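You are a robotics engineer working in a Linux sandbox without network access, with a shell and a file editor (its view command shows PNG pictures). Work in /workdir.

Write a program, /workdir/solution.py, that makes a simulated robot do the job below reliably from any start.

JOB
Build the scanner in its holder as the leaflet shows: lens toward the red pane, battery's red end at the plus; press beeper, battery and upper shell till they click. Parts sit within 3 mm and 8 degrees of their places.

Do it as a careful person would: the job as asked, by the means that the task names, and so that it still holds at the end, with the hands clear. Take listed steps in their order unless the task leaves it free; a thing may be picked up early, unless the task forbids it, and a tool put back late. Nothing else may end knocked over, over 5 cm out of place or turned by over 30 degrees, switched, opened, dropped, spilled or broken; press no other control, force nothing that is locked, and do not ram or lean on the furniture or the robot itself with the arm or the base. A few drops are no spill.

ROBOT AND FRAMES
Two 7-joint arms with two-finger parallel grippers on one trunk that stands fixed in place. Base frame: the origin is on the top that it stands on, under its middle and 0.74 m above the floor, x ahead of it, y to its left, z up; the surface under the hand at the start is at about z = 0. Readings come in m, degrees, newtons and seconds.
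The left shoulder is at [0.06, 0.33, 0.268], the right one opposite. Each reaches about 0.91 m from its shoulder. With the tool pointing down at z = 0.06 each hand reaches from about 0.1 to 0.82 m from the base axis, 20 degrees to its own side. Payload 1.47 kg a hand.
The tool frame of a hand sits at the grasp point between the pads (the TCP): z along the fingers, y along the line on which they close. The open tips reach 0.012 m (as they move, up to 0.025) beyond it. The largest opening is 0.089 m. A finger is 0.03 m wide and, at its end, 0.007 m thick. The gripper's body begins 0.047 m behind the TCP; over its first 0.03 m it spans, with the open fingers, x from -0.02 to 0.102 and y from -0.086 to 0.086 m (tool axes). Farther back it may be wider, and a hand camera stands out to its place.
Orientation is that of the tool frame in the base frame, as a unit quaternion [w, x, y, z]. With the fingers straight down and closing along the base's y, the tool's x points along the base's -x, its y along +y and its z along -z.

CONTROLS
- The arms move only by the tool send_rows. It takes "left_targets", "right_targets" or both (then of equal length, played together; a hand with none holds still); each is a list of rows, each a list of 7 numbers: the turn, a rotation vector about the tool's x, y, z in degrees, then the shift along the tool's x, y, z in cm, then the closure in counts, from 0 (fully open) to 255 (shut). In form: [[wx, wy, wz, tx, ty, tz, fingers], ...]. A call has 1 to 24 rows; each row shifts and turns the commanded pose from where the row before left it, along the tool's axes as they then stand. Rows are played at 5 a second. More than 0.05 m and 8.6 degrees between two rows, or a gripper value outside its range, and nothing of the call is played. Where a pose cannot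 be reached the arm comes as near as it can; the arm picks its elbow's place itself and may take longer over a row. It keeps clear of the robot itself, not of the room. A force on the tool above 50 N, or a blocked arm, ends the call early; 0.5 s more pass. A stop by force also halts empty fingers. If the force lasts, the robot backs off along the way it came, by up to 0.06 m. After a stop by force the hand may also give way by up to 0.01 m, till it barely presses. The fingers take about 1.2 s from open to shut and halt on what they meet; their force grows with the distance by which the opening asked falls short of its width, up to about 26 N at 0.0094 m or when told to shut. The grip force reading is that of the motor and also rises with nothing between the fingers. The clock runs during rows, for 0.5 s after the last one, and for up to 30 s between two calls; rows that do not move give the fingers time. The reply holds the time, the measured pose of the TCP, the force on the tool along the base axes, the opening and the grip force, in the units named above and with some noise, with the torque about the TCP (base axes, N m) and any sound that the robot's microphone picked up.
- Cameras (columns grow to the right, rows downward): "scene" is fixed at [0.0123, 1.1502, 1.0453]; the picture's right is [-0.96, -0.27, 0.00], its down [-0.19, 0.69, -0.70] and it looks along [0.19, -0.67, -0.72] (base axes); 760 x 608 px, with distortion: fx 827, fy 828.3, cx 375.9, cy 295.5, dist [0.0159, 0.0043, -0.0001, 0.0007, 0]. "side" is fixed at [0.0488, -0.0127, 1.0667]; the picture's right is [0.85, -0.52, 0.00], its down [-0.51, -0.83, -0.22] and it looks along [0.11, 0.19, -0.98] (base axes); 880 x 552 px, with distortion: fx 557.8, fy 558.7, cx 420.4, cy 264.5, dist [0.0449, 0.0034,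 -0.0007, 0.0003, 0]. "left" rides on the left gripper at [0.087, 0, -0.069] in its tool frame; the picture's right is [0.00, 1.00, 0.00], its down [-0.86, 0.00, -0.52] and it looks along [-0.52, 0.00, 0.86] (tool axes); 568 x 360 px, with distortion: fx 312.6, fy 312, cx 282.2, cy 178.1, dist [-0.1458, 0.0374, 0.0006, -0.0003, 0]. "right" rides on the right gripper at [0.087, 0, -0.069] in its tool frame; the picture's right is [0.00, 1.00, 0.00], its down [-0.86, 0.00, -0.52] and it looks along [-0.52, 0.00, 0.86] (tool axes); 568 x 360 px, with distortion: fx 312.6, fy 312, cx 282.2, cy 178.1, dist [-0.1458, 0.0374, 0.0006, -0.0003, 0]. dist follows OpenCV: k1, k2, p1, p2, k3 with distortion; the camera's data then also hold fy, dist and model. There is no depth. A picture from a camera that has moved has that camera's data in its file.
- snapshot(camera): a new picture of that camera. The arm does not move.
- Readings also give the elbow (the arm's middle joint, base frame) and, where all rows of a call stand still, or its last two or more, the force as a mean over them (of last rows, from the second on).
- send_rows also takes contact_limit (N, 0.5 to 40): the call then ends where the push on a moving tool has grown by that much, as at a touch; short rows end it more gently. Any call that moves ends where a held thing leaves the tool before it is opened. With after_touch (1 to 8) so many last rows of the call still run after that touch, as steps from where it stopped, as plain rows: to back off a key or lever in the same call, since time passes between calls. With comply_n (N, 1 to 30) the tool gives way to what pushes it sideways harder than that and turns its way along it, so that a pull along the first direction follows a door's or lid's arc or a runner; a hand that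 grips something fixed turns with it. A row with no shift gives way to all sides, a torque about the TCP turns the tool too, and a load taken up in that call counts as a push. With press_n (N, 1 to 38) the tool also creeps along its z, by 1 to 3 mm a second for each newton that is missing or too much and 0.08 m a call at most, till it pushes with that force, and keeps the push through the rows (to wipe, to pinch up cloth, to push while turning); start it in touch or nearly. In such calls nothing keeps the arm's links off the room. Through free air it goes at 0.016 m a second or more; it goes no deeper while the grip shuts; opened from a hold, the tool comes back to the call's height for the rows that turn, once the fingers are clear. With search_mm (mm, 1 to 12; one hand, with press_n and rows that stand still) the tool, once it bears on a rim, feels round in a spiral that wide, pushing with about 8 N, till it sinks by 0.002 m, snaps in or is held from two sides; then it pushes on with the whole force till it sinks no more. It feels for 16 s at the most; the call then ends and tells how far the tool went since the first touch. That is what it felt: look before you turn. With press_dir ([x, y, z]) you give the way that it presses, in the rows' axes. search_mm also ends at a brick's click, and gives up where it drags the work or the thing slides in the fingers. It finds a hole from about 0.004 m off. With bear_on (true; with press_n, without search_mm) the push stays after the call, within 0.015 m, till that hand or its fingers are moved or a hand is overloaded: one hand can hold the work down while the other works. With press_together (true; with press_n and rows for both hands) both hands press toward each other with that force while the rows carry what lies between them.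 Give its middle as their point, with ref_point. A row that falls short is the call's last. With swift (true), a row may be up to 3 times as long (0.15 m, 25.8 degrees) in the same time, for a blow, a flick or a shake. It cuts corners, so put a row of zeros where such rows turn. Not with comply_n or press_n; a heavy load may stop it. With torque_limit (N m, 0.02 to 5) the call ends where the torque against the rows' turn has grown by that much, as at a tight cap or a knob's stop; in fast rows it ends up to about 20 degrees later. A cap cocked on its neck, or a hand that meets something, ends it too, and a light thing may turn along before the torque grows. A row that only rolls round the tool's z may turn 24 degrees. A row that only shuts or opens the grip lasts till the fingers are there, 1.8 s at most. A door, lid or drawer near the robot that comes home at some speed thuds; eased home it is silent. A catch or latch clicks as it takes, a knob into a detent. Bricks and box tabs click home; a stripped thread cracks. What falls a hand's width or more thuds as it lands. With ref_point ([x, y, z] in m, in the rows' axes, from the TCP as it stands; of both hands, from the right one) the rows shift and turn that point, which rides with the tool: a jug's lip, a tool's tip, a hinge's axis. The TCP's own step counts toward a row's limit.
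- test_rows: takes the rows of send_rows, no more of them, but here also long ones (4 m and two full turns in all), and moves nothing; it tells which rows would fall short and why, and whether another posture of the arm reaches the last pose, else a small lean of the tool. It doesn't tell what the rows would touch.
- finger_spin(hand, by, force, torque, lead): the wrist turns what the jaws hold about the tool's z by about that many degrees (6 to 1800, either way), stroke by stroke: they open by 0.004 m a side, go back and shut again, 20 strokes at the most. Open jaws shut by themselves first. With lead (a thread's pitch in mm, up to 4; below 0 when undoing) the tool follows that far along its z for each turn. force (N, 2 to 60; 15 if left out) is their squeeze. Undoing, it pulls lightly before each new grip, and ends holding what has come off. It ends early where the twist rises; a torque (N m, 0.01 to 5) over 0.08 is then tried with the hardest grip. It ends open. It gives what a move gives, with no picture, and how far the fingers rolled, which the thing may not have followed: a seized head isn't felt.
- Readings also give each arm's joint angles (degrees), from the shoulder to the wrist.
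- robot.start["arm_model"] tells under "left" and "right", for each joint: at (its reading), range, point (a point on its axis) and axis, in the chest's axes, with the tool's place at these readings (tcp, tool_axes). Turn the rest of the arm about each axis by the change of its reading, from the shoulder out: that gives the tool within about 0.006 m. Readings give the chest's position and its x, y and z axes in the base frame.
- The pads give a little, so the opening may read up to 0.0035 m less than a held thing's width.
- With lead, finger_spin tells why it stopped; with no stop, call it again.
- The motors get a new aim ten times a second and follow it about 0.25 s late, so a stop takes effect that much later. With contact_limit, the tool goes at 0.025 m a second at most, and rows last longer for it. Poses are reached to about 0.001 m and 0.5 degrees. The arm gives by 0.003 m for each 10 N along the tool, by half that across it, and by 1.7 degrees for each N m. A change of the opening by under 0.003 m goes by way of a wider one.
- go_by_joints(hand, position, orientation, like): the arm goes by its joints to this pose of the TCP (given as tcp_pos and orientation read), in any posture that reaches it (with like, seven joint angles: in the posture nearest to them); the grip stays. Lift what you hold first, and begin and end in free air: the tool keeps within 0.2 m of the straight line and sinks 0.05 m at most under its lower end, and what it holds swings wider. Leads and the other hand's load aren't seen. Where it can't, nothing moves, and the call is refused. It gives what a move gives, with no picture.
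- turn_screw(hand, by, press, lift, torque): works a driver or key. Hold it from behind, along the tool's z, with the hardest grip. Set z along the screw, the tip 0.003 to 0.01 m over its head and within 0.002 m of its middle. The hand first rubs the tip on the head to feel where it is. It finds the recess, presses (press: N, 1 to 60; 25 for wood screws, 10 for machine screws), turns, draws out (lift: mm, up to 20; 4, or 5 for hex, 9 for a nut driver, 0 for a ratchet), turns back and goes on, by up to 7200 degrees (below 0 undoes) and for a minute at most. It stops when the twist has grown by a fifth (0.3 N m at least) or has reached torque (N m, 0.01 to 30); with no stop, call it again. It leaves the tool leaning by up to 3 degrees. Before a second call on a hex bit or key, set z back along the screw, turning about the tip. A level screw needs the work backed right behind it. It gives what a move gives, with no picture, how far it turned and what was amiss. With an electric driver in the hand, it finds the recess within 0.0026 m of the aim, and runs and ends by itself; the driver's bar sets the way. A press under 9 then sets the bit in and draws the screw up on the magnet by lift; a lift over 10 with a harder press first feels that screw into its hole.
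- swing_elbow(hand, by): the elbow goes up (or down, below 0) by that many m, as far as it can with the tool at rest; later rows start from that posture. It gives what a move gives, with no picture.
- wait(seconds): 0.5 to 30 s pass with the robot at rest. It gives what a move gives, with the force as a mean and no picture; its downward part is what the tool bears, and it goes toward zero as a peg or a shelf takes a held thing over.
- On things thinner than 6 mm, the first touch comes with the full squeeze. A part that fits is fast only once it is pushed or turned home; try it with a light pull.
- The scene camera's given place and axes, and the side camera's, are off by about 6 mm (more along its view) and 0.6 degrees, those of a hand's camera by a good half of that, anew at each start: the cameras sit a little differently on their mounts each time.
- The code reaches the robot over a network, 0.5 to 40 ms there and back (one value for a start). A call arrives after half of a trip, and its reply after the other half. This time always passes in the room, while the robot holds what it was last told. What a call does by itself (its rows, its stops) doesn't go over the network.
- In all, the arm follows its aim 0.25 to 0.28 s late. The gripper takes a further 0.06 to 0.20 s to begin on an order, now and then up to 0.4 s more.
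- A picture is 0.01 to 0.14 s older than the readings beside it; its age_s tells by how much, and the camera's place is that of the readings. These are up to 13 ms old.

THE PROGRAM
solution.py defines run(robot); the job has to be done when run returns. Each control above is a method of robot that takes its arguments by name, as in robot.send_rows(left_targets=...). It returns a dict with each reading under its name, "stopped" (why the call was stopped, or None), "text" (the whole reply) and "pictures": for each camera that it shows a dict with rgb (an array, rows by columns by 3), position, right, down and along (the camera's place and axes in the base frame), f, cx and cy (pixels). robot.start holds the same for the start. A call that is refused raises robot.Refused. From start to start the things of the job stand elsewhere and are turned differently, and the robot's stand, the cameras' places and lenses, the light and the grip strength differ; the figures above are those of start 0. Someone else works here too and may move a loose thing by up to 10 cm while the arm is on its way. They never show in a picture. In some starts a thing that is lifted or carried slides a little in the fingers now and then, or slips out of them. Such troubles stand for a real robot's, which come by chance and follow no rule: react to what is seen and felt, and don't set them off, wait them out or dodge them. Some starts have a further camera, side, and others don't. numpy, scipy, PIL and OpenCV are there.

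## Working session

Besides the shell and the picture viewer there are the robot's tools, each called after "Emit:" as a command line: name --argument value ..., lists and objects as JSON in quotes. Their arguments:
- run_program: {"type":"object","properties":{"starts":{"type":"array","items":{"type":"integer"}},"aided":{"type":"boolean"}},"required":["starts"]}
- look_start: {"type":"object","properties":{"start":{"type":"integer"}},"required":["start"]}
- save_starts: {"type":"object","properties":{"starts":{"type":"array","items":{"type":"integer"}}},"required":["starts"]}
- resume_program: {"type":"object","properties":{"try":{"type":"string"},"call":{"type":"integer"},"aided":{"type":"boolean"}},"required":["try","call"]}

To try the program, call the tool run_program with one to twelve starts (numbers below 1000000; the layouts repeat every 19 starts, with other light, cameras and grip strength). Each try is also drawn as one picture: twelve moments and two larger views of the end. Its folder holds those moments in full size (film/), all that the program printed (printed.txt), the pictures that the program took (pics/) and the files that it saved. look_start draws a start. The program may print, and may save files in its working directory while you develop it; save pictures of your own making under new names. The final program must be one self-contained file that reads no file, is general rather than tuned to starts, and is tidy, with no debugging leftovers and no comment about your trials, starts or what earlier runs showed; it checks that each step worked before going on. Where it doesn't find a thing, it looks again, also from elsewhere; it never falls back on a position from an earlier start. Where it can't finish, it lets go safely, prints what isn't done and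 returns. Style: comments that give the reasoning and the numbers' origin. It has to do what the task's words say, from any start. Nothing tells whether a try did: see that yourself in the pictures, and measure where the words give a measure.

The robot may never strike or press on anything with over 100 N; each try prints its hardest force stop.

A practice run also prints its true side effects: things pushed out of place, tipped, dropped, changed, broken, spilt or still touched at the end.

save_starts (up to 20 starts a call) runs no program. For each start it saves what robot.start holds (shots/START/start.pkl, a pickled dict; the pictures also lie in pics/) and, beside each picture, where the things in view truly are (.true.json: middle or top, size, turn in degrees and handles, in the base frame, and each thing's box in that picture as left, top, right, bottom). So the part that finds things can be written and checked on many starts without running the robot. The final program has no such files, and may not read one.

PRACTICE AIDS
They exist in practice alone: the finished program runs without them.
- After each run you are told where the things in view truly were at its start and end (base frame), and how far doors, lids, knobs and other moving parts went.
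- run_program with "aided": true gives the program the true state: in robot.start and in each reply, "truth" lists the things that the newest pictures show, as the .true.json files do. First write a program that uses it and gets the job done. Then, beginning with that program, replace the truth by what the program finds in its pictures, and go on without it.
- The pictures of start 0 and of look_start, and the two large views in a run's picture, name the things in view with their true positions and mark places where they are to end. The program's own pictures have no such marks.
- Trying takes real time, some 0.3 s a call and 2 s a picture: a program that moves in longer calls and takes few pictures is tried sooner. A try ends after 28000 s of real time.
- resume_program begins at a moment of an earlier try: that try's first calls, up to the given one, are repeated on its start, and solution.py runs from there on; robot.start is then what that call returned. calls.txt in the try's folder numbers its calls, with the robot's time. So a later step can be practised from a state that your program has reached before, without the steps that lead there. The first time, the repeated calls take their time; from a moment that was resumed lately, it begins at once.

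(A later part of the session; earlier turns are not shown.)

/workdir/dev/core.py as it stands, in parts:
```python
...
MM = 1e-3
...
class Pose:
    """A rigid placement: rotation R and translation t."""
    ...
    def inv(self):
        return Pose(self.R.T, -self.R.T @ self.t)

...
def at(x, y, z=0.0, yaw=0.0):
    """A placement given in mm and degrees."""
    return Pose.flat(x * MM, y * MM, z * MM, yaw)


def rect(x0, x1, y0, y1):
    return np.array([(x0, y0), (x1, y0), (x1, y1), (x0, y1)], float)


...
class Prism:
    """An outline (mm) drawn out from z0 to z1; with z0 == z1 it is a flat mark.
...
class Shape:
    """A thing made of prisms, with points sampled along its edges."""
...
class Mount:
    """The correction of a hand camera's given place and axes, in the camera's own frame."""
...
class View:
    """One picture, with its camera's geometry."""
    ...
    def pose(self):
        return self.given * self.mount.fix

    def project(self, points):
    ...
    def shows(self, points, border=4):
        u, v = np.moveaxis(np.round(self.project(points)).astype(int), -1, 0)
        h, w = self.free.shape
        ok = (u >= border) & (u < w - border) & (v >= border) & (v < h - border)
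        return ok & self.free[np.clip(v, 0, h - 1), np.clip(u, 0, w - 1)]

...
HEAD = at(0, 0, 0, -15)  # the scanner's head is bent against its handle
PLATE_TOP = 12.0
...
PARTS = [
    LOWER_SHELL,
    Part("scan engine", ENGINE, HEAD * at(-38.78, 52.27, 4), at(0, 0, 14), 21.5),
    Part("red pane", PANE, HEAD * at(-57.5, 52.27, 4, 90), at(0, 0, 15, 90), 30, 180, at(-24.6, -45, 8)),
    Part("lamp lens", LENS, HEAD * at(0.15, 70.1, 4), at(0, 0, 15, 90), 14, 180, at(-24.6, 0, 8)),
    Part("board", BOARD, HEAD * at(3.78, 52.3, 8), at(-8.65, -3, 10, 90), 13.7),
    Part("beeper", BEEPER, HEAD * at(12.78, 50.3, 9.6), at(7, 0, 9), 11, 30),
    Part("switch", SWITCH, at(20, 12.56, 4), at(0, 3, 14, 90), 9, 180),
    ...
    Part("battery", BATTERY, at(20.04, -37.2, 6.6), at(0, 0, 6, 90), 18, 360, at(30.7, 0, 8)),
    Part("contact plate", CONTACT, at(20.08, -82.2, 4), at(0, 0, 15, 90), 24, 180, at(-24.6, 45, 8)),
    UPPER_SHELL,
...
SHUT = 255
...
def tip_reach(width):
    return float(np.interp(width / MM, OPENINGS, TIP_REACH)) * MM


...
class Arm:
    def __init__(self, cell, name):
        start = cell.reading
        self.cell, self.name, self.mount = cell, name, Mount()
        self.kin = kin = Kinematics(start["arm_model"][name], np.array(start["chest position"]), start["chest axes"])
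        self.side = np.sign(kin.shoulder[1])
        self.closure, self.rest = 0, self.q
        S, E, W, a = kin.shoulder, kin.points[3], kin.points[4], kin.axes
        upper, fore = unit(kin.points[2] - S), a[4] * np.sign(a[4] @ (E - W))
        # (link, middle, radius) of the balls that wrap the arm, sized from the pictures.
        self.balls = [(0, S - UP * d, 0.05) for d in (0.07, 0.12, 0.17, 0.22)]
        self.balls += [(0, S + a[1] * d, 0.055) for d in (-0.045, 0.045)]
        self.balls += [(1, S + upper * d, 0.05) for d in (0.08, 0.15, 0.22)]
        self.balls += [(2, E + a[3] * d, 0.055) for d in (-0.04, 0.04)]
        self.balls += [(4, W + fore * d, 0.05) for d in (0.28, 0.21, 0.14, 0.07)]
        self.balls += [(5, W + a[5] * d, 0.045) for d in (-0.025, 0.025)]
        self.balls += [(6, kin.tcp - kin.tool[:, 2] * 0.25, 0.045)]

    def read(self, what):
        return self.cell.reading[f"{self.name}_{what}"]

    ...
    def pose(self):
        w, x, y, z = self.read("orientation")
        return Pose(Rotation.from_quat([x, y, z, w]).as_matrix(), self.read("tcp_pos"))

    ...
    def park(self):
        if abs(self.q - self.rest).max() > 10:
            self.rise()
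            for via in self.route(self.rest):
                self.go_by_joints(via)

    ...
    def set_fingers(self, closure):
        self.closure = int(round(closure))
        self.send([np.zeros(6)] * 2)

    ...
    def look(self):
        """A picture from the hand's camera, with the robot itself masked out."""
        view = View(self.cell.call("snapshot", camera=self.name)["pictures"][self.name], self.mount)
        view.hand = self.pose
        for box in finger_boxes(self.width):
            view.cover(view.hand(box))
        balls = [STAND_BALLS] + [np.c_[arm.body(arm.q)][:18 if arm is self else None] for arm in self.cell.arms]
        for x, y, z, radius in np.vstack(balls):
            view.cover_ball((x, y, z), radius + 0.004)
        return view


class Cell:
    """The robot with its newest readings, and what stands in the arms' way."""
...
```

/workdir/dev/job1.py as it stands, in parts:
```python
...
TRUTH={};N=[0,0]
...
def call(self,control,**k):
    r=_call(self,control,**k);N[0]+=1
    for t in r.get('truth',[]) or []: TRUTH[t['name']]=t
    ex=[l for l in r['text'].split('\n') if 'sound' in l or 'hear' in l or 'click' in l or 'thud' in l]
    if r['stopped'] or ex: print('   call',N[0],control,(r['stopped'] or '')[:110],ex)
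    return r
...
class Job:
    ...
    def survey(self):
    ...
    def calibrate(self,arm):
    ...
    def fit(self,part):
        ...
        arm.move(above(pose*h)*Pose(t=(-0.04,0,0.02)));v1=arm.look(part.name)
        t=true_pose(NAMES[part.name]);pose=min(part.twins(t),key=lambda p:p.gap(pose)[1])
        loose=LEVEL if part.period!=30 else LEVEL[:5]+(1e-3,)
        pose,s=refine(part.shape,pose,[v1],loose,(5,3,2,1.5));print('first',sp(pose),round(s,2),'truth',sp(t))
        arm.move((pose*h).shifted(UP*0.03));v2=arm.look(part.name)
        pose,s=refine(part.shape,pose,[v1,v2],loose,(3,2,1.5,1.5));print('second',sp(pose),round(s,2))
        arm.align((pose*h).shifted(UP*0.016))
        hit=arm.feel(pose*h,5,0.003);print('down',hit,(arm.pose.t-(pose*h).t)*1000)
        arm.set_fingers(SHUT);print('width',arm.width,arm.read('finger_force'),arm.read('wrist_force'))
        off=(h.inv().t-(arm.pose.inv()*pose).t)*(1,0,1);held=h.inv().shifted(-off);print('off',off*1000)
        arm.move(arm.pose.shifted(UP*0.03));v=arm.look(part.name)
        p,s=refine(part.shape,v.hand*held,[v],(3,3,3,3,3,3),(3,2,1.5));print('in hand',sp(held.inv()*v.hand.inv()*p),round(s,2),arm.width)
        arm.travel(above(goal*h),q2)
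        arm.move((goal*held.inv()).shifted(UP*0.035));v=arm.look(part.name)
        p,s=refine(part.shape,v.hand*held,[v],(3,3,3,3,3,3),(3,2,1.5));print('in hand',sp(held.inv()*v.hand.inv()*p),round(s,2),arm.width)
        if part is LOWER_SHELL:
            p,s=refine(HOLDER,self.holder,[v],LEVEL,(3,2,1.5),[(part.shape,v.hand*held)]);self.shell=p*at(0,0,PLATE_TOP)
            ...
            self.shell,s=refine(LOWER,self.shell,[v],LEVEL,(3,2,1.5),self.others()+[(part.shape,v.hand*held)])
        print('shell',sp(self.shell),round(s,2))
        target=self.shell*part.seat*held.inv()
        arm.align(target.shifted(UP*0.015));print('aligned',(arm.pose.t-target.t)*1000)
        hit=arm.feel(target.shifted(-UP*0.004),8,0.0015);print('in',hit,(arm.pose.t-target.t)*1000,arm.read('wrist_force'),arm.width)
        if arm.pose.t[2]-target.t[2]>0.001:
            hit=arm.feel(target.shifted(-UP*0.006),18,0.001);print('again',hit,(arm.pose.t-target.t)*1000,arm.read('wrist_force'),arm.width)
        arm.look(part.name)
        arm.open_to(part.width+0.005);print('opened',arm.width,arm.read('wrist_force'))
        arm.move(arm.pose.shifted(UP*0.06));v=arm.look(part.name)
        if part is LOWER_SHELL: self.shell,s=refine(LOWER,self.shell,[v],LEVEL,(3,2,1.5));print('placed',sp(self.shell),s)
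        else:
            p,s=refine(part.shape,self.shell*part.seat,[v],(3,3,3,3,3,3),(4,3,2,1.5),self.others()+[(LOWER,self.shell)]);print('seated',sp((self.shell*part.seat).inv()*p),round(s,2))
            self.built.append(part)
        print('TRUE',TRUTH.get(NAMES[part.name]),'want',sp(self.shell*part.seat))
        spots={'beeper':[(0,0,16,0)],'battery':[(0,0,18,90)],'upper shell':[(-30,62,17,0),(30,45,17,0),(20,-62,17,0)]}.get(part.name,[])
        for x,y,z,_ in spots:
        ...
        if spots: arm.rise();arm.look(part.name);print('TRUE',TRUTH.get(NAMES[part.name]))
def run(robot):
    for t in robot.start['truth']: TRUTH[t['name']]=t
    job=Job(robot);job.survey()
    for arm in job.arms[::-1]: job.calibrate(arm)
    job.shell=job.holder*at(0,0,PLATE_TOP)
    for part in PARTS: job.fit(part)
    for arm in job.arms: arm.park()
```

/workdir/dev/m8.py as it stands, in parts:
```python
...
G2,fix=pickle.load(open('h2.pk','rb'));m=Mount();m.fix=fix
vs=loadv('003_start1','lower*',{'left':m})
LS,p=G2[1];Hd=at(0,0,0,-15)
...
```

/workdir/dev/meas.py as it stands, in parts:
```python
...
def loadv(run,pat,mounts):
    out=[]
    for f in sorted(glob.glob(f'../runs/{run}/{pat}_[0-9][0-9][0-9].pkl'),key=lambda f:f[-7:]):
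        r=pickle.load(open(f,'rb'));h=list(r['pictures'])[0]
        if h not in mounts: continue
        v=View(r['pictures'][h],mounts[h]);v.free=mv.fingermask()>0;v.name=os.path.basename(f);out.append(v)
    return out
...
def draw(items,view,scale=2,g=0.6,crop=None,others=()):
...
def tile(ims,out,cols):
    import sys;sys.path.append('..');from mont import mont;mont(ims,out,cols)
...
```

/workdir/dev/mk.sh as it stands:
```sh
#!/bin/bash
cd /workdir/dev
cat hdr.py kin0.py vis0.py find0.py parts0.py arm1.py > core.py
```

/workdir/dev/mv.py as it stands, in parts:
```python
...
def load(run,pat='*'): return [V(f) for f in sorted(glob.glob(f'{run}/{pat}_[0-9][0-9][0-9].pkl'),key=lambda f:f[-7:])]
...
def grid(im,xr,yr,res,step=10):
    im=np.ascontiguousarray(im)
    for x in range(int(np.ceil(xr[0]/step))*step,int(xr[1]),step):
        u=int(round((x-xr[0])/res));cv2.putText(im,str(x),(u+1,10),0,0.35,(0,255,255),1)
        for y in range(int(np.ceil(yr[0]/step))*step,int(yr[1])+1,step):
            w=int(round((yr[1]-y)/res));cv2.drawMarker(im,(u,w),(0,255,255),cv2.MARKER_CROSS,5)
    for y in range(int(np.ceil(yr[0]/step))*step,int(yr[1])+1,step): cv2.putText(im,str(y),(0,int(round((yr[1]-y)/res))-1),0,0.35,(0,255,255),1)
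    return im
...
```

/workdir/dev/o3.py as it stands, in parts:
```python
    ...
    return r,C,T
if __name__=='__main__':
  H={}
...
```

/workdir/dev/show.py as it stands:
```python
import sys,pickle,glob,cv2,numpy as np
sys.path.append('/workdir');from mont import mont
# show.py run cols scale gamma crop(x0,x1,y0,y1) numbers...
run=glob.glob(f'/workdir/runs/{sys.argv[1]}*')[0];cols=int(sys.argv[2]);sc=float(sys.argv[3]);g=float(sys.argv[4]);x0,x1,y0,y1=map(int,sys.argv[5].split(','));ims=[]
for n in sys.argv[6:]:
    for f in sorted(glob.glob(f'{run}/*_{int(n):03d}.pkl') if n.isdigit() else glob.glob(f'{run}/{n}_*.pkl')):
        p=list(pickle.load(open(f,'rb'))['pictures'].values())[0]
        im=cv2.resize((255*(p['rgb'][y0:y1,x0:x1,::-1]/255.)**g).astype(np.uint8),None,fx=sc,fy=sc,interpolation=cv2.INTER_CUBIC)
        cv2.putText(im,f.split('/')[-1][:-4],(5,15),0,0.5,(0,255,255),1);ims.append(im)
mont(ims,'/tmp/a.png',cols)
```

View /tmp/a.png

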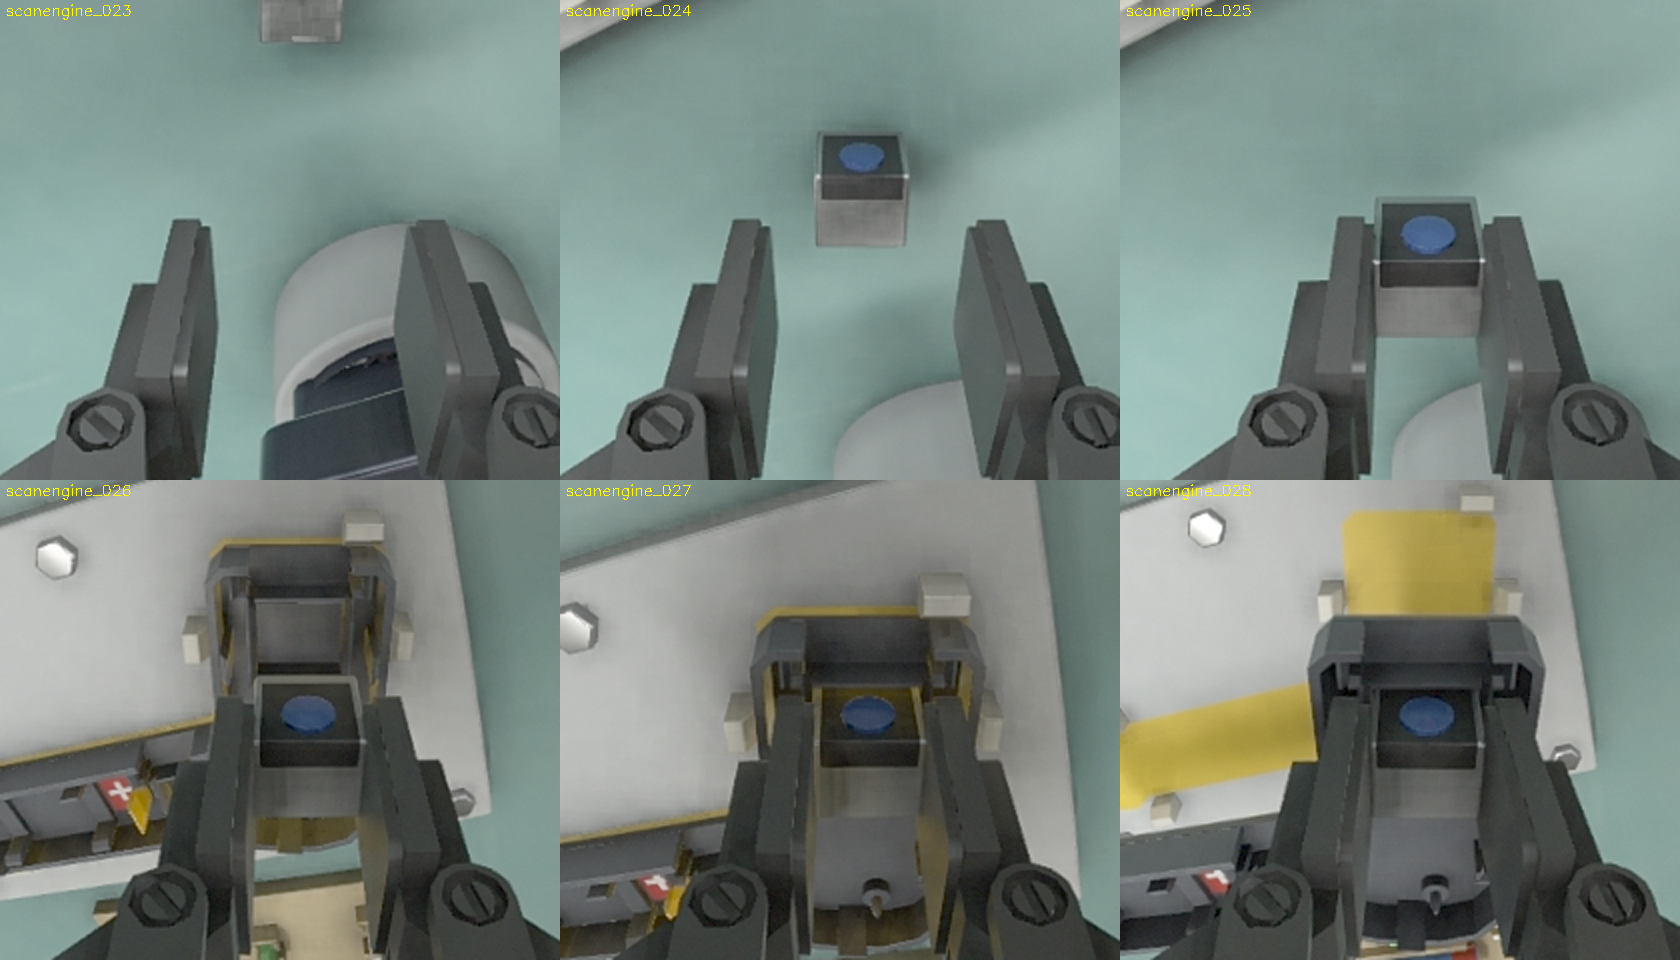

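View /tmp/b.png

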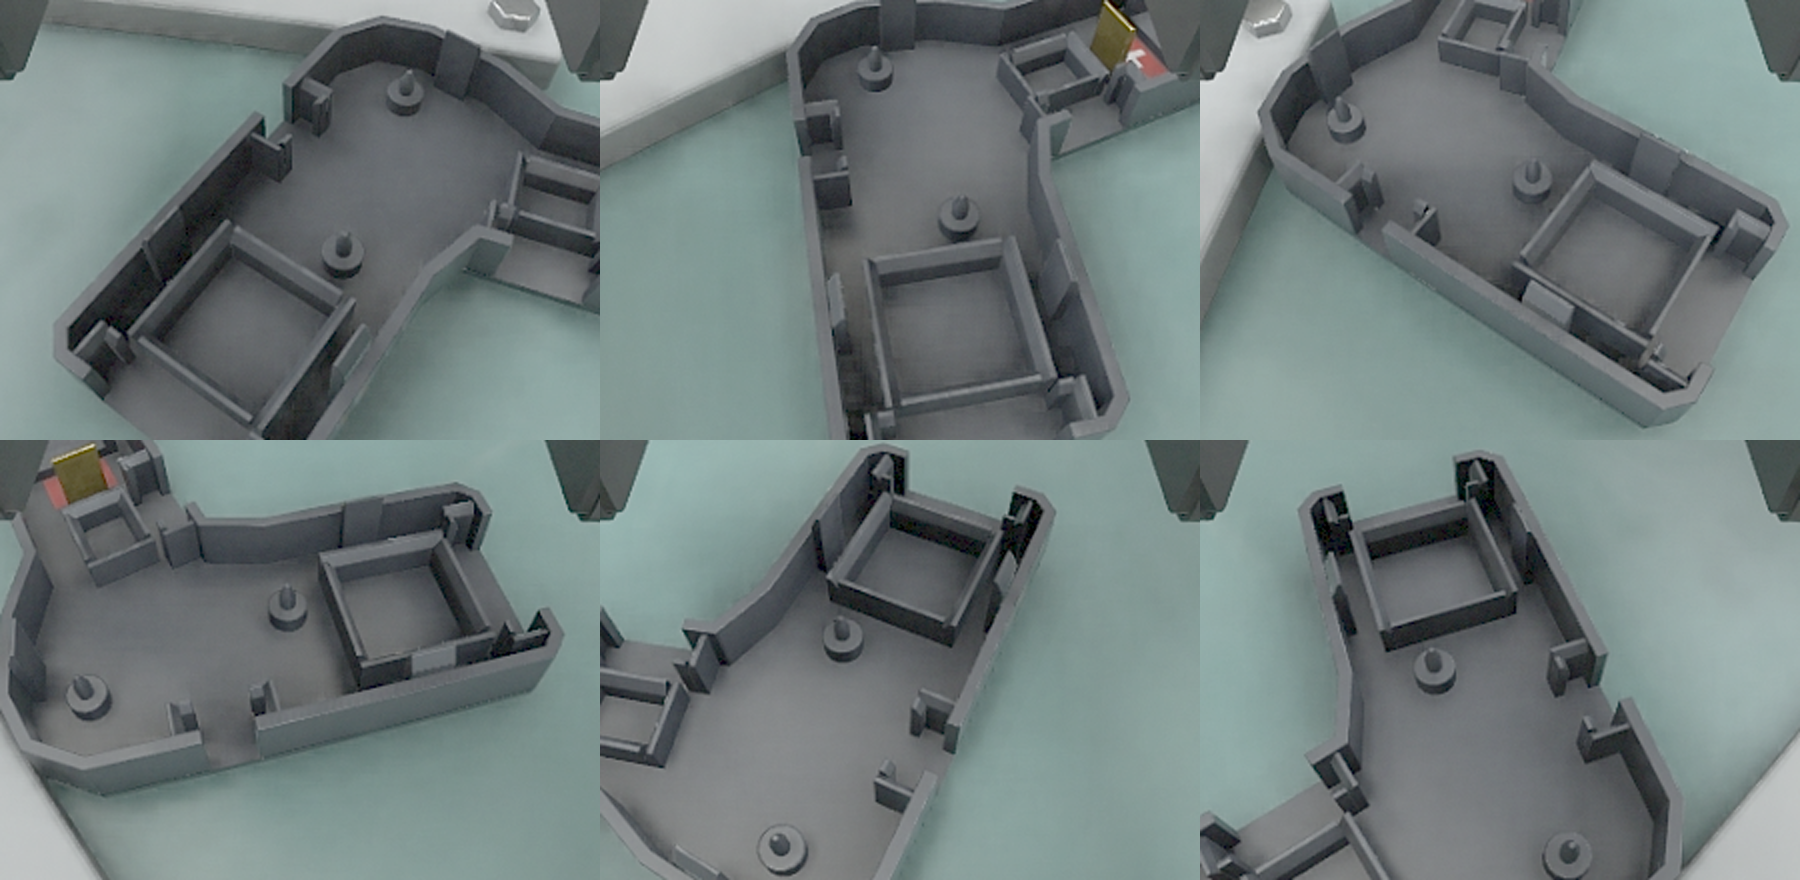

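```bash
cd /workdir/dev; cat > m10.py <<'E'
from meas import *
G2,fix=pickle.load(open('h2.pk','rb'));m=Mount();m.fix=fix
vs=loadv('003_start1','lower*',{'left':m})
LS,p=G2[1]
def ortho(v,pose,z,xr,yr,res):
    X,Y=np.meshgrid(np.arange(*xr,res),np.arange(yr[1],yr[0],-res));P=pose(np.dstack([X,Y,0*X+z])*MM);uv=v.project(P).astype(np.float32)
    return cv2.remap(v.image,uv,None,cv2.INTER_CUBIC),v.shows(P)
def st(vs,pose,z,xr,yr,res):
    S=0;N=0
    for v in vs:
        im,mk=ortho(v,pose,z,xr,yr,res);g=np.log(np.clip(im.mean(2),0,255)+8);g=cv2.GaussianBlur(g,(0,0),.15/res);g=np.hypot(*np.gradient(g));S=S+np.minimum(g/res,.5)*mk;N=N+mk
    im=np.clip(900*S/np.maximum(N,1),0,255).astype(np.uint8);im=mv.grid(cv2.cvtColor(im,cv2.COLOR_GRAY2BGR),xr,yr,res,5);cv2.putText(im,f'z={z}',(30,30),0,0.6,(0,0,255),2);return im
if __name__=='__main__':
  tile([st(vs[:18],p*HEAD,z,(-64,42),(26,80),0.12) for z in (19,20.5,22)]+[st(vs[9:],p,z,(-6,46),(-91,-40),0.12) for z in (21.5,)],'/tmp/a.png',2)
E
python3 m10.py
```

```text
(no output)
```

View /tmp/a.png

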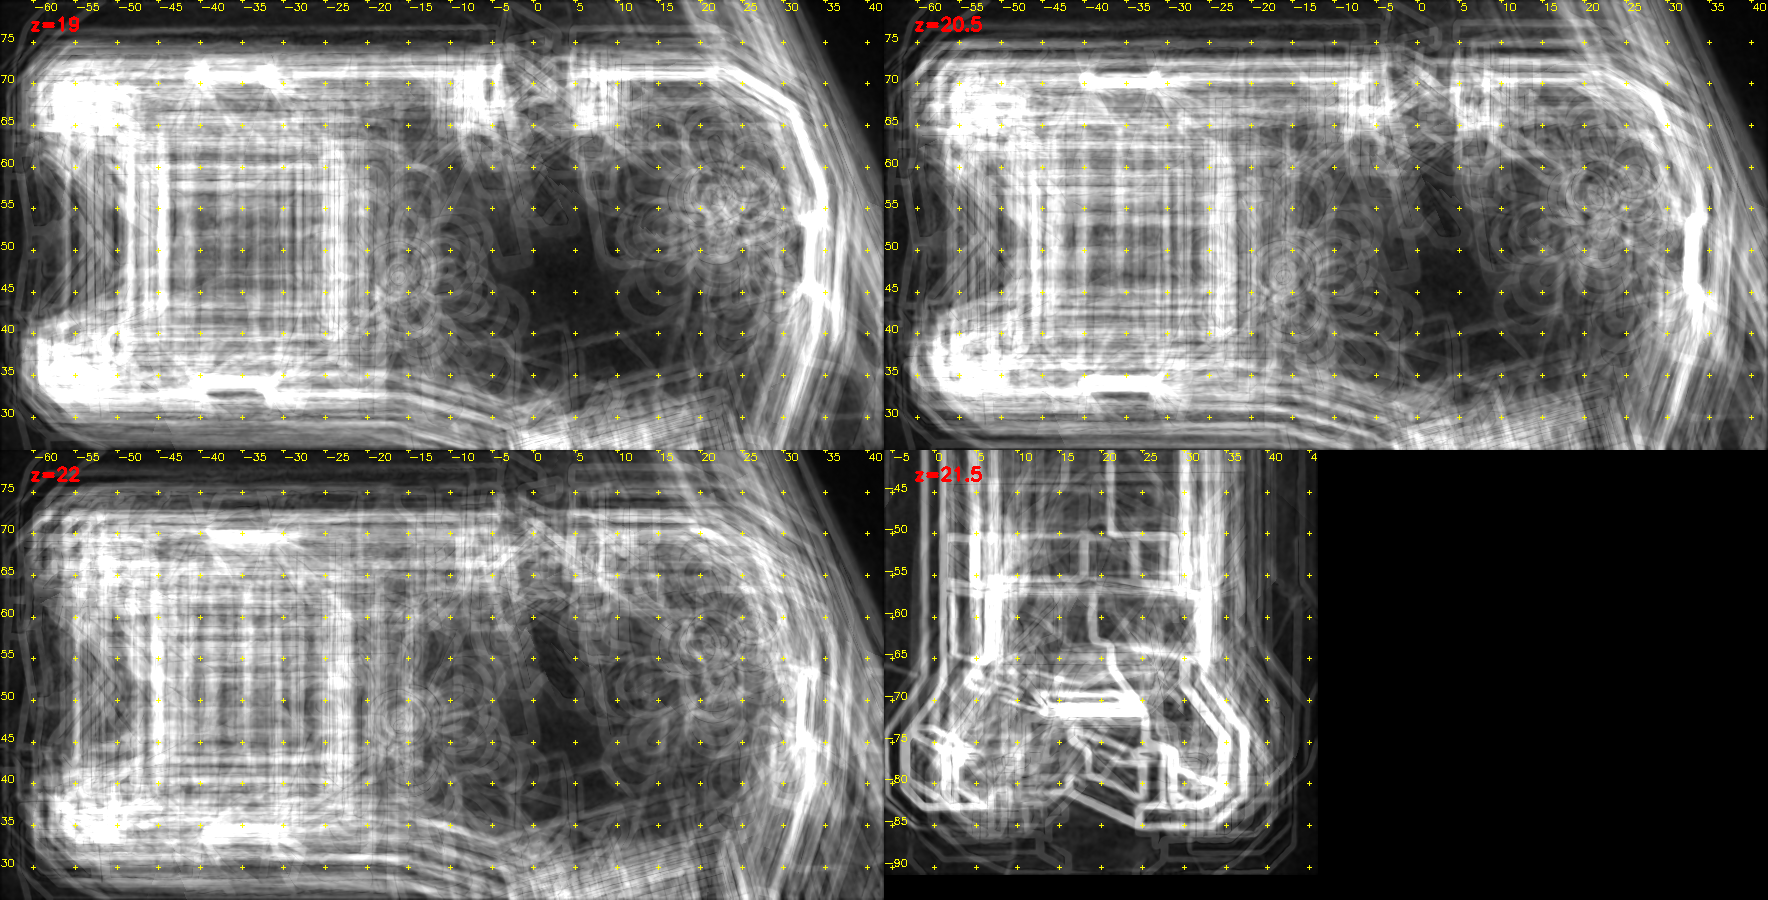

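```bash
cd /workdir/dev; python3 - <<'E'
from meas import *
L=[]
for s in range(19):
    r=type('R',(),{})();r.start=pickle.load(open(f'../shots/{s}/start.pkl','rb'));C=Cell(r)
    for a in C.arms:
        p=a.pose.inv()*View(r.start['pictures'][a.name],Mount()).given;L.append(np.r_[p.t*1000,Rotation.from_matrix(p.R).as_euler('xyz',degrees=True)])
print(np.mean(L,0),np.std(L,0))
p='parts0.py';s=open(p).read()
s=s.replace('at(0, 0, 14), 21.5)','at(0, 0, 14, 90), 20.6)').replace('4, 90), at(0, 0, 15, 90), 30','4, 90), at(0, 4, 15, 90), 30').replace('at(7, 0, 9), 11','at(7, -0.4, 10.5, -3), 11').replace('-82.2, 4), at(0, 0, 15, 90)','-82.2, 4), at(0, -4, 15, 90)')
open(p,'w').write(s)
p='arm1.py';s=open(p).read()
s=s.replace('''        self.closure, self.rest = 0, self.q
''','''        self.closure, self.rest = 0, self.q
        self.hand_in_camera = View(start["pictures"][name], self.mount).given.inv() * self.pose
''').replace("view.hand = self.pose","view.hand = view.given * self.hand_in_camera")
open(p,'w').write(s)
p='job1.py';s=open(p).read()
s=s[:s.index('def run(robot)')]+'''
RESUME=None
def run(robot):
    if RESUME:
        S=pickle.load(open(RESUME[0],'rb'));first=pickle.load(open(f'/workdir/shots/{RESUME[2]}/start.pkl','rb'));first['arm_model']=S['model']
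        real=robot.start;robot.start=first;job=Job(robot);job.cell.call('wait',seconds=0.5);TRUTH.update(S['truth']);N[0]=int(RESUME[0].split('state')[1][:-3])+1
        job.holder=Pose(*S['holder']);job.shell=Pose(*S['shell']);job.cell.leaflet=Pose(*S['leaf'])
        for a,f,r,c in zip(job.arms,S['fix'],S['rest'],S['closure']): a.mount.fix=Pose(*f);a.rest=r;a.closure=c
        job.built=PARTS[1:RESUME[1]];todo=PARTS[RESUME[1]:]
    else:
        for t in robot.start['truth']: TRUTH[t['name']]=t
        job=Job(robot);job.survey()
        for arm in job.arms[::-1]: job.calibrate(arm)
        job.shell=job.holder*at(0,0,PLATE_TOP);todo=PARTS
    for part in todo: job.fit(part)
    for arm in job.arms: arm.park()
'''
s=s.replace("part.width+0.005","part.width+0.004").replace("arm.set_fingers(SHUT);","assert not hit\n        arm.set_fingers(SHUT);")
open(p,'w').write(s)
E
./mk.sh; cat core.py job1.py | sed "s#^RESUME=None#RESUME=('/workdir/runs/006_start4/state62.pk',1,4)#" > ../solution.py; sed -n 58,66p ../runs/006_start4/calls.txt
```

```text
[ 86.62   0.14 -68.76 -31.14  -0.    89.98] [0.41 0.31 0.52 0.03 0.05 0.05]
58 73.0 s send_rows
59 73.1 s snapshot
60 74.2 s send_rows
61 75.5 s send_rows
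62 75.5 s snapshot
63 76.6 s send_rows
64 80.7 s go_by_joints
65 82.3 s send_rows
66 82.3 s snapshot
```

```bash
cd /workdir/dev; python3 - <<'E'
from meas import *
np.set_printoptions(precision=4)
for s in (4,17,0):
    r=type('R',(),{})();r.start=pickle.load(open(f'../shots/{s}/start.pkl','rb'));C=Cell(r)
    for a in C.arms:
        p=a.hand_in_camera.inv();print(s,a.name,p.t*1000,r.start['pictures'][a.name]['position'])
np.set_printoptions(precision=2)
for f in sorted(glob.glob('../runs/006_start4/*.pkl'),key=lambda f:f[-7:])[:28]:
    d=pickle.load(open(f,'rb'));h=list(d['pictures'])[0];w,x,y,z=d['reading'][h+'_orientation'];p=Pose(Rotation.from_quat([x,y,z,w]).as_matrix(),d['reading'][h+'_tcp_pos']).inv()*View(d['pictures'][h],Mount()).given
    print(f[-16:],h,p.t*1000,Rotation.from_matrix(p.R).as_euler('xyz',degrees=True),d['pictures'][h]['age_s'])
E
```

```text
4 left [ 86.7  -0.3 -68.3] [0.3439 0.169  0.3674]
4 right [ 86.4  -0.2 -69.1] [ 0.3565 -0.1344  0.3625]
17 left [ 86.2   0.1 -68.4] [0.3239 0.214  0.3571]
17 right [ 86.6994   0.3734 -69.4   ] [ 0.294  -0.0924  0.3948]
0 left [ 87.1  -0.1 -68.2] [0.3091 0.5276 0.4198]
0 right [ 87.1  -0.5 -69.3] [0.3738 0.0428 0.3197]
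4/survey_001.pkl left [ 86.6   0.3 -68.6] [-31.15   0.04  90.09] 0.026
4/survey_002.pkl right [ 87.     0.56 -69.2 ] [-31.22  -0.03  90.05] 0.023
4/survey_003.pkl left [ 86.02   0.42 -68.57] [-31.19  -0.01  90.05] 0.049
4/survey_004.pkl left [ 86.28   0.36 -68.16] [-31.18  -0.    90.05] 0.021
4/survey_005.pkl right [ 86.57   0.29 -69.23] [-31.16  -0.01  90.04] 0.025
4/survey_006.pkl right [ 86.98   0.65 -69.35] [-31.21  -0.03  90.06] 0.041
4/holder_007.pkl right [ 87.04   0.06 -68.71] [-31.2    0.1   90.07] 0.02
4/holder_008.pkl right [ 86.74   0.52 -69.23] [-31.2    0.03  90.09] 0.048
4/holder_009.pkl right [ 86.32   0.43 -69.41] [-31.21  -0.05  89.98] 0.045
4/holder_010.pkl right [ 86.27  -0.1  -69.64] [-31.08  -0.09  90.05] 0.045
4/holder_011.pkl right [ 86.27  -0.36 -69.35] [-31.06  -0.07  90.03] 0.02
4/holder_012.pkl left [ 86.94  -0.02 -68.5 ] [-31.06   0.04  90.07] 0.031
4/holder_013.pkl left [ 86.82   0.07 -68.72] [-30.99   0.1   90.05] 0.039
4/holder_014.pkl left [ 86.25   0.63 -68.38] [-31.21   0.01  89.97] 0.019
4/holder_015.pkl left [ 86.34   0.41 -68.5 ] [-31.13   0.    90.05] 0.042
4/holder_016.pkl left [ 86.31   0.07 -68.3 ] [-31.18  -0.02  90.03] 0.046
wershell_017.pkl left [ 86.75   0.45 -68.45] [-31.07   0.04  89.97] 0.033
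wershell_018.pkl left [ 86.59   0.33 -68.19] [-31.16   0.02  89.98] 0.049
wershell_019.pkl left [ 86.88   0.46 -67.95] [-31.2    0.07  90.08] 0.02
wershell_020.pkl left [ 86.94  -0.47 -68.43] [-31.13   0.01  90.08] 0.039
wershell_021.pkl left [ 86.93  -0.12 -68.15] [-31.07  -0.05  90.05] 0.02
wershell_022.pkl left [ 87.03  -0.6  -68.45] [-31.06  -0.07  89.96] 0.026
anengine_023.pkl left [ 86.81   0.54 -68.1 ] [-31.17   0.03  89.96] 0.026
anengine_024.pkl left [ 86.71   0.49 -68.22] [-31.19   0.06  90.04] 0.028
anengine_025.pkl left [ 86.91   0.69 -68.15] [-31.22   0.02  90.13] 0.035
anengine_026.pkl left [ 86.39   0.07 -68.34] [-31.17  -0.03  90.02] 0.026
anengine_027.pkl left [ 85.99   0.04 -68.3 ] [-31.12  -0.07  90.11] 0.026
anengine_028.pkl left [ 86.02  -0.   -68.4 ] [-31.09  -0.01  90.02] 0.023
```

Emit:
resume_program --try "006_start4" --call 62 --aided true

```text
start 4: the program crashed; ended at 189 s after 103 calls; force stops 0; side effects: none; picture: runs/007_start4/film.png
truly, at the start (base frame, m): lower scanner shell middle [0.396, 0.206, 0.011], turned 43.0 degrees; red scanner pane middle [0.268, -0.075, 0.02], turned -94.0 degrees; green lamp lens middle [0.313, -0.078, 0.02], turned -94.0 degrees; charging contact plate middle [0.357, -0.08, 0.02], turned -94.0 degrees; scan engine middle [0.141, -0.017, 0.011], turned 156.0 degrees; green circuit board middle [0.289, -0.271, 0.009], turned 171.0 degrees; white trigger switch middle [0.31, -0.319, 0.011], turned -104.0 degrees; orange trigger middle [0.458, -0.25, 0.011], turned -93.0 degrees; black beeper middle [0.161, -0.201, 0.008], turned -22.0 degrees; blue battery middle [0.309, -0.131, 0.017], turned -94.0 degrees; upper scanner shell middle [0.462, 0.436, 0.009], turned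 -145.0 degrees; leaflet middle [0.604, 0.07, 0.133], turned -90.0 degrees; small parts rack middle [0.311, -0.102, 0.008], turned -94.0 degrees
truly, at the end (base frame, m): lower scanner shell middle [0.306, 0.051, 0.023], turned -90.0 degrees; red scanner pane middle [0.371, 0.093, 0.029], turned 165.0 degrees; green lamp lens middle [0.373, 0.032, 0.029], turned -105.0 degrees; charging contact plate middle [0.357, -0.081, 0.02], turned -94.0 degrees; scan engine middle [0.366, 0.075, 0.028], turned -105.0 degrees; green circuit board middle [0.355, 0.033, 0.03], turned -105.0 degrees; white trigger switch middle [0.31, -0.319, 0.011], turned -104.0 degrees; orange trigger middle [0.458, -0.25, 0.011], turned -93.0 degrees; black beeper middle [0.161, -0.201, 0.008], turned -22.0 degrees; blue battery middle [0.309, -0.131, 0.017], turned -94.0 degrees; upper scanner shell middle [0.462, 0.436, 0.009], turned -145.0 degrees; small parts rack middle [0.311, -0.103, 0.008], turned -94.0 degrees; leaflet middle [0.604, 0.07, 0.133], turned -90.0 degrees
, 'size': [0.014, 0.004, 0.023], 'yaw': -106.0, 'tilt': 0, 'foot_top_z': [0.017, 0.04]} want [372.16  30.94  15.84] yaw -106.0 tilt 0.0
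===== board call 139 clock 162.0
left 0.2 [ 67.16  40.05   1.69  77.02  -1.22  62.96 -30.  ] [ 76.48  -2.64 -31.91 137.95  -2.    44.32  30.  ]
first [ 288.37 -271.02   -1.03] yaw 170.2 tilt 0.0 0.88 truth [ 289.  -271.     0.5] yaw 171.0 tilt 0.0
second [ 288.54 -271.03   -1.19] yaw 170.2 tilt 0.0 0.85
down False [ 0.02  0.14 -0.33]
width 0.0141 28.0 [-0.5, 0.5, 0.1]
off [-0.03 -0.    0.46]
in hand [-0.83 -0.24 -0.37] yaw -0.1 tilt 1.5 0.8 0.0141
in hand [-0.82 -0.96 -0.03] yaw 0.1 tilt 2.0 0.8 0.0141
shell [305.16  50.39  11.86] yaw -91.3 tilt 0.0 0.79
aligned [-0.03 -0.36 15.28]
   call 159 send_rows stopped in row 13 (left hand): the force on the tool changed by as much as was asked; the commanded pose now l []
in True [0.47 0.04 0.38] [-0.3, 0.0, 0.5] 0.0141
opened 0.0165 [0.1, 0.2, 0.4]
seated [-0.55 -1.17 -1.36] yaw 0.8 tilt 0.5 0.89
TRUE {'name': 'green circuit board', 'centre': [0.355, 0.033, 0.03], 'size': [0.051, 0.025, 0.017], 'yaw': -105.0, 'tilt': 0, 'foot_top_z': [0.021, 0.038]} want [354.31  32.1   19.86] yaw -106.3 tilt 0.0
===== beeper call 163 clock 187.4
left 1.5 [ 73.91  20.07   5.03 108.68  -2.21  51.35 -95.  ] [-39.84   1.76  87.35 135.26  -2.5   44.7  120.  ]
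Traceback (most recent call last):
  File "solution.py", line 927, in run
    for part in todo: job.fit(part)
                      ~~~~~~~^^^^^^
  File "solution.py", line 868, in fit
    arm.travel(above(pose*h),q1)
    ~~~~~~~~~~^^^^^^^^^^^^^^^^^^
  File "solution.py", line 704, in travel
    self.go_by_joints(q, pose)
    ~~~~~~~~~~~~~~~~~^^^^^^^^^
  File "solution.py", line 689, in go_by_joints
    self.cell.call("go_by_joints", hand=self.name, position=pose.t.tolist(), orientation=[w, x, y, z],
    ~~~~~~~~~~~~~~^^^^^^^^^^^^^^^^^^^^^^^^^^^^^^^^^^^^^^^^^^^^^^^^^^^^^^^^^^^^^^^^^^^^^^^^^^^^^^^^^^^^
  File "solution.py", line 798, in call
    r=_call(self,control,**k);N[0]+=1
  File "solution.py", line 774, in call
    raise Failed(f"{control} was refused: {refusal}") from None
<run_path>.Failed: go_by_joints was refused: it found no way there; nothing moved
```

```bash
cd /workdir; cat runs/007_start4/printed.txt | cut -c1-200 | head -48; cd dev; python3 show.py 007 6 1.2 0.55 150,410,60,330 redpane lamplens board
```

```text
===== scan engine call 63 clock 76.5
left 0.4 [ 47.26 -14.41  29.86 148.62  10.2   44.41 -45.  ] [ 49.4   -4.27  -9.26 140.17  -0.99  44.06  25.  ]
first [140.91 -17.11  -1.45] yaw 154.1 tilt 0.0 0.85 truth [141. -17.   0.] yaw 156.0 tilt 0.0
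second [140.91 -17.28  -0.56] yaw 154.3 tilt 0.0 0.83
down False [-0.61 -1.02  0.29]
width 0.021 27.9 [-0.1, -0.1, -0.4]
off [ 1.    0.   -0.09]
in hand [-0.79 -0.49 -0.18] yaw -0.0 tilt 1.4 0.84 0.021
in hand [-0.69 -0.43 -0.32] yaw 0.3 tilt 1.7 0.85 0.021
shell [304.56  50.12  11.59] yaw -91.1 tilt 0.0 0.78
aligned [ 0.51  0.19 15.65]
   call 84 send_rows stopped in row 14 (left hand): the force on the tool changed by as much as was asked; the commanded pose now l []
in True [ 0.71 -0.11  1.05] [-0.3, 1.5, 0.5] 0.021
again False [ 1.21 -0.11  0.75] [-2.1, 3.5, 15.5] 0.021
opened 0.0242 [-0.1, 0.5, 0.3]
seated [-0.68  1.37  1.27] yaw 0.3 tilt 1.2 0.9
TRUE {'name': 'scan engine', 'centre': [0.366, 0.073, 0.028], 'size': [0.021, 0.022, 0.022], 'yaw': -106.0, 'tilt': 0, 'foot_top_z': [0.017, 0.039]} want [365.53  72.89  15.59] yaw -106.1 tilt 0.0
===== red pane call 89 clock 105.8
left 0.1 [  55.02    5.06    8.31  129.25   -1.02   45.76 -120.  ] [ 29.06  -6.09   7.97 142.15   1.22  43.91 110.  ]
first [266.86 -75.88   9.16] yaw 85.1 tilt 0.0 0.71 truth [268.  -75.    8.5] yaw -94.0 tilt 0.0
second [267.28 -75.74   7.62] yaw 86.0 tilt 0.0 0.64
down False [-0.49  0.35  1.  ]
width 0.0298 27.4 [-0.3, -0.3, -0.1]
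off [ 0.47  0.   -0.83]
in hand [-0.73 -1.5  -1.35] yaw 0.1 tilt 1.0 0.77 0.0298
in hand [-0.44 -0.14 -0.1 ] yaw -1.0 tilt 1.6 0.92 0.0298
shell [304.6   49.8   12.12] yaw -91.0 tilt 0.0 0.81
aligned [ 0.44 -0.11 15.57]
   call 110 send_rows stopped in row 8 (left hand): the force on the tool changed by as much as was asked; the commanded pose now li []
in True [1.44 0.29 9.27] [-0.4, 0.2, -0.6] 0.0298
   call 111 send_rows stopped in row 16 (left hand): the force on the tool changed by as much as was asked; the commanded pose now l []
again True [0.14 0.89 0.37] [0.7, 2.2, 1.2] 0.0298
opened 0.0339 [0.4, 0.9, 0.6]
seated [-1.    0.23  0.14] yaw -0.4 tilt 1.6 0.94
TRUE {'name': 'red scanner pane', 'centre': [0.371, 0.092, 0.029], 'size': [0.03, 0.004, 0.023], 'yaw': 165.0, 'tilt': 0, 'foot_top_z': [0.017, 0.04]} want [370.73  90.61  16.12] yaw -16.0 tilt 0.0
===== lamp lens call 115 clock 138.2
left 0.6 [ 53.45   9.61   4.88 123.34  -1.11  47.11  55.  ] [-10.81   2.53  54.83 133.62  -2.92  44.98  30.  ]
first [312.32 -77.72   8.14] yaw -93.4 tilt 0.0 0.86 truth [313.  -78.    8.5] yaw -94.0 tilt 0.0
second [311.89 -77.71   6.45] yaw -93.2 tilt 0.0 0.82
down False [ 0.61 -0.59  0.02]
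width 0.0139 27.5 [-0.1, -0.2, 0.3]
off [ 0.7   0.   -0.12]
in hand [-0.   -0.62 -0.31] yaw -0.0 tilt 1.4 0.77 0.0139
in hand [ 0.52 -0.84 -0.63] yaw 0.4 tilt 0.8 0.67 0.0139
shell [304.82  50.42  11.84] yaw -91.0 tilt 0.0 0.81
aligned [ 0.77  0.65 15.41]
   call 135 send_rows stopped in row 13 (left hand): the force on the tool changed by as much as was asked; the commanded pose now l []
in True [ 0.47 -0.35 -0.29] [1.1, 0.5, 0.7] 0.0139
```

View /tmp/a.png

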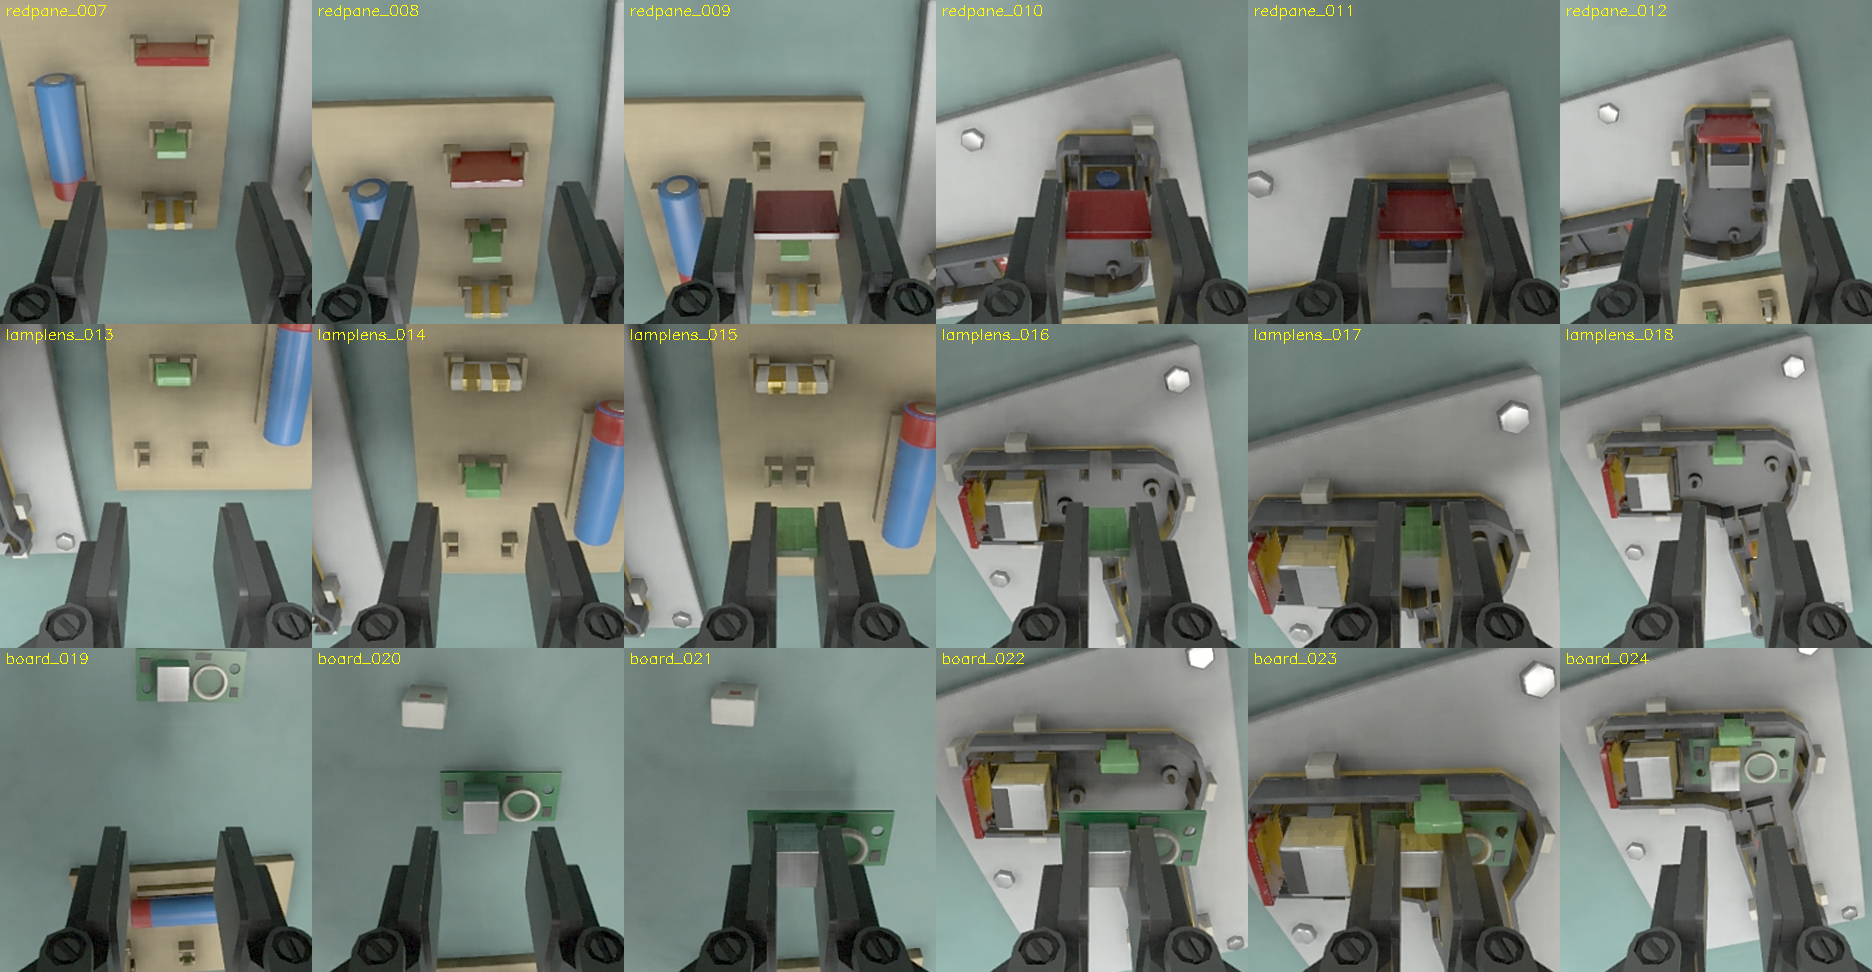

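```bash
cd /workdir/dev; cat >> meas.py <<'E'
def load(run,pat):
    out=[];M={}
    for f in sorted(glob.glob(f'/workdir/runs/{run}*/{pat}_[0-9][0-9][0-9].pkl'),key=lambda f:f[-7:]):
        d=pickle.load(open(f,'rb'));h=list(d['pictures'])[0];m=Mount();m.fix=Pose(*d['fix']);v=View(d['pictures'][h],m)
        v.free=np.unpackbits(d['free'])[:v.free.size].reshape(v.free.shape)>0;v.name=os.path.basename(f)[:-4];v.arm=h;v.d=d
        w,x,y,z=d['reading'][h+'_orientation'];v.hand=Pose(Rotation.from_quat([x,y,z,w]).as_matrix(),d['reading'][h+'_tcp_pos']);v.width=d['reading'][h+'_width'];out.append(v)
    return out
E
cat > f2.py <<'E'
from meas import *
V=load('007','*');fix=V[0].mount.fix
def fingers(w):
    t=tip_reach(w)/MM;h=w/MM/2
    P=[]
    for s in (1,-1):
        P+=[Prism(rect(-16,16,s*(h+2),s*(h+7)),t-38,t),Prism(rect(-15,15,s*h,s*(h+2)),t-36,t-1),Prism(rect(-12,12,s*(h+7),s*(h+13)),t-40,t-14)]
    return P
ims=[]
for v in (V[1],V[2],V[14]):
    v.free[:]=True;im=draw([(Shape(fingers(v.width)),v.hand)],v,4,0.5);ims.append(im[190*4:,160*4:410*4]);print(v.name,v.width)
    ims.append(cv2.resize((255*(v.rgb[190:,160:410,::-1]/255.)**.5).astype(np.uint8),None,fx=4,fy=4,interpolation=cv2.INTER_CUBIC))
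tile(ims[:4],'/tmp/a.png',2)
E
python3 f2.py
```

```text
scanengine_002 0.0366
scanengine_003 0.021
lamplens_015 0.0139
```

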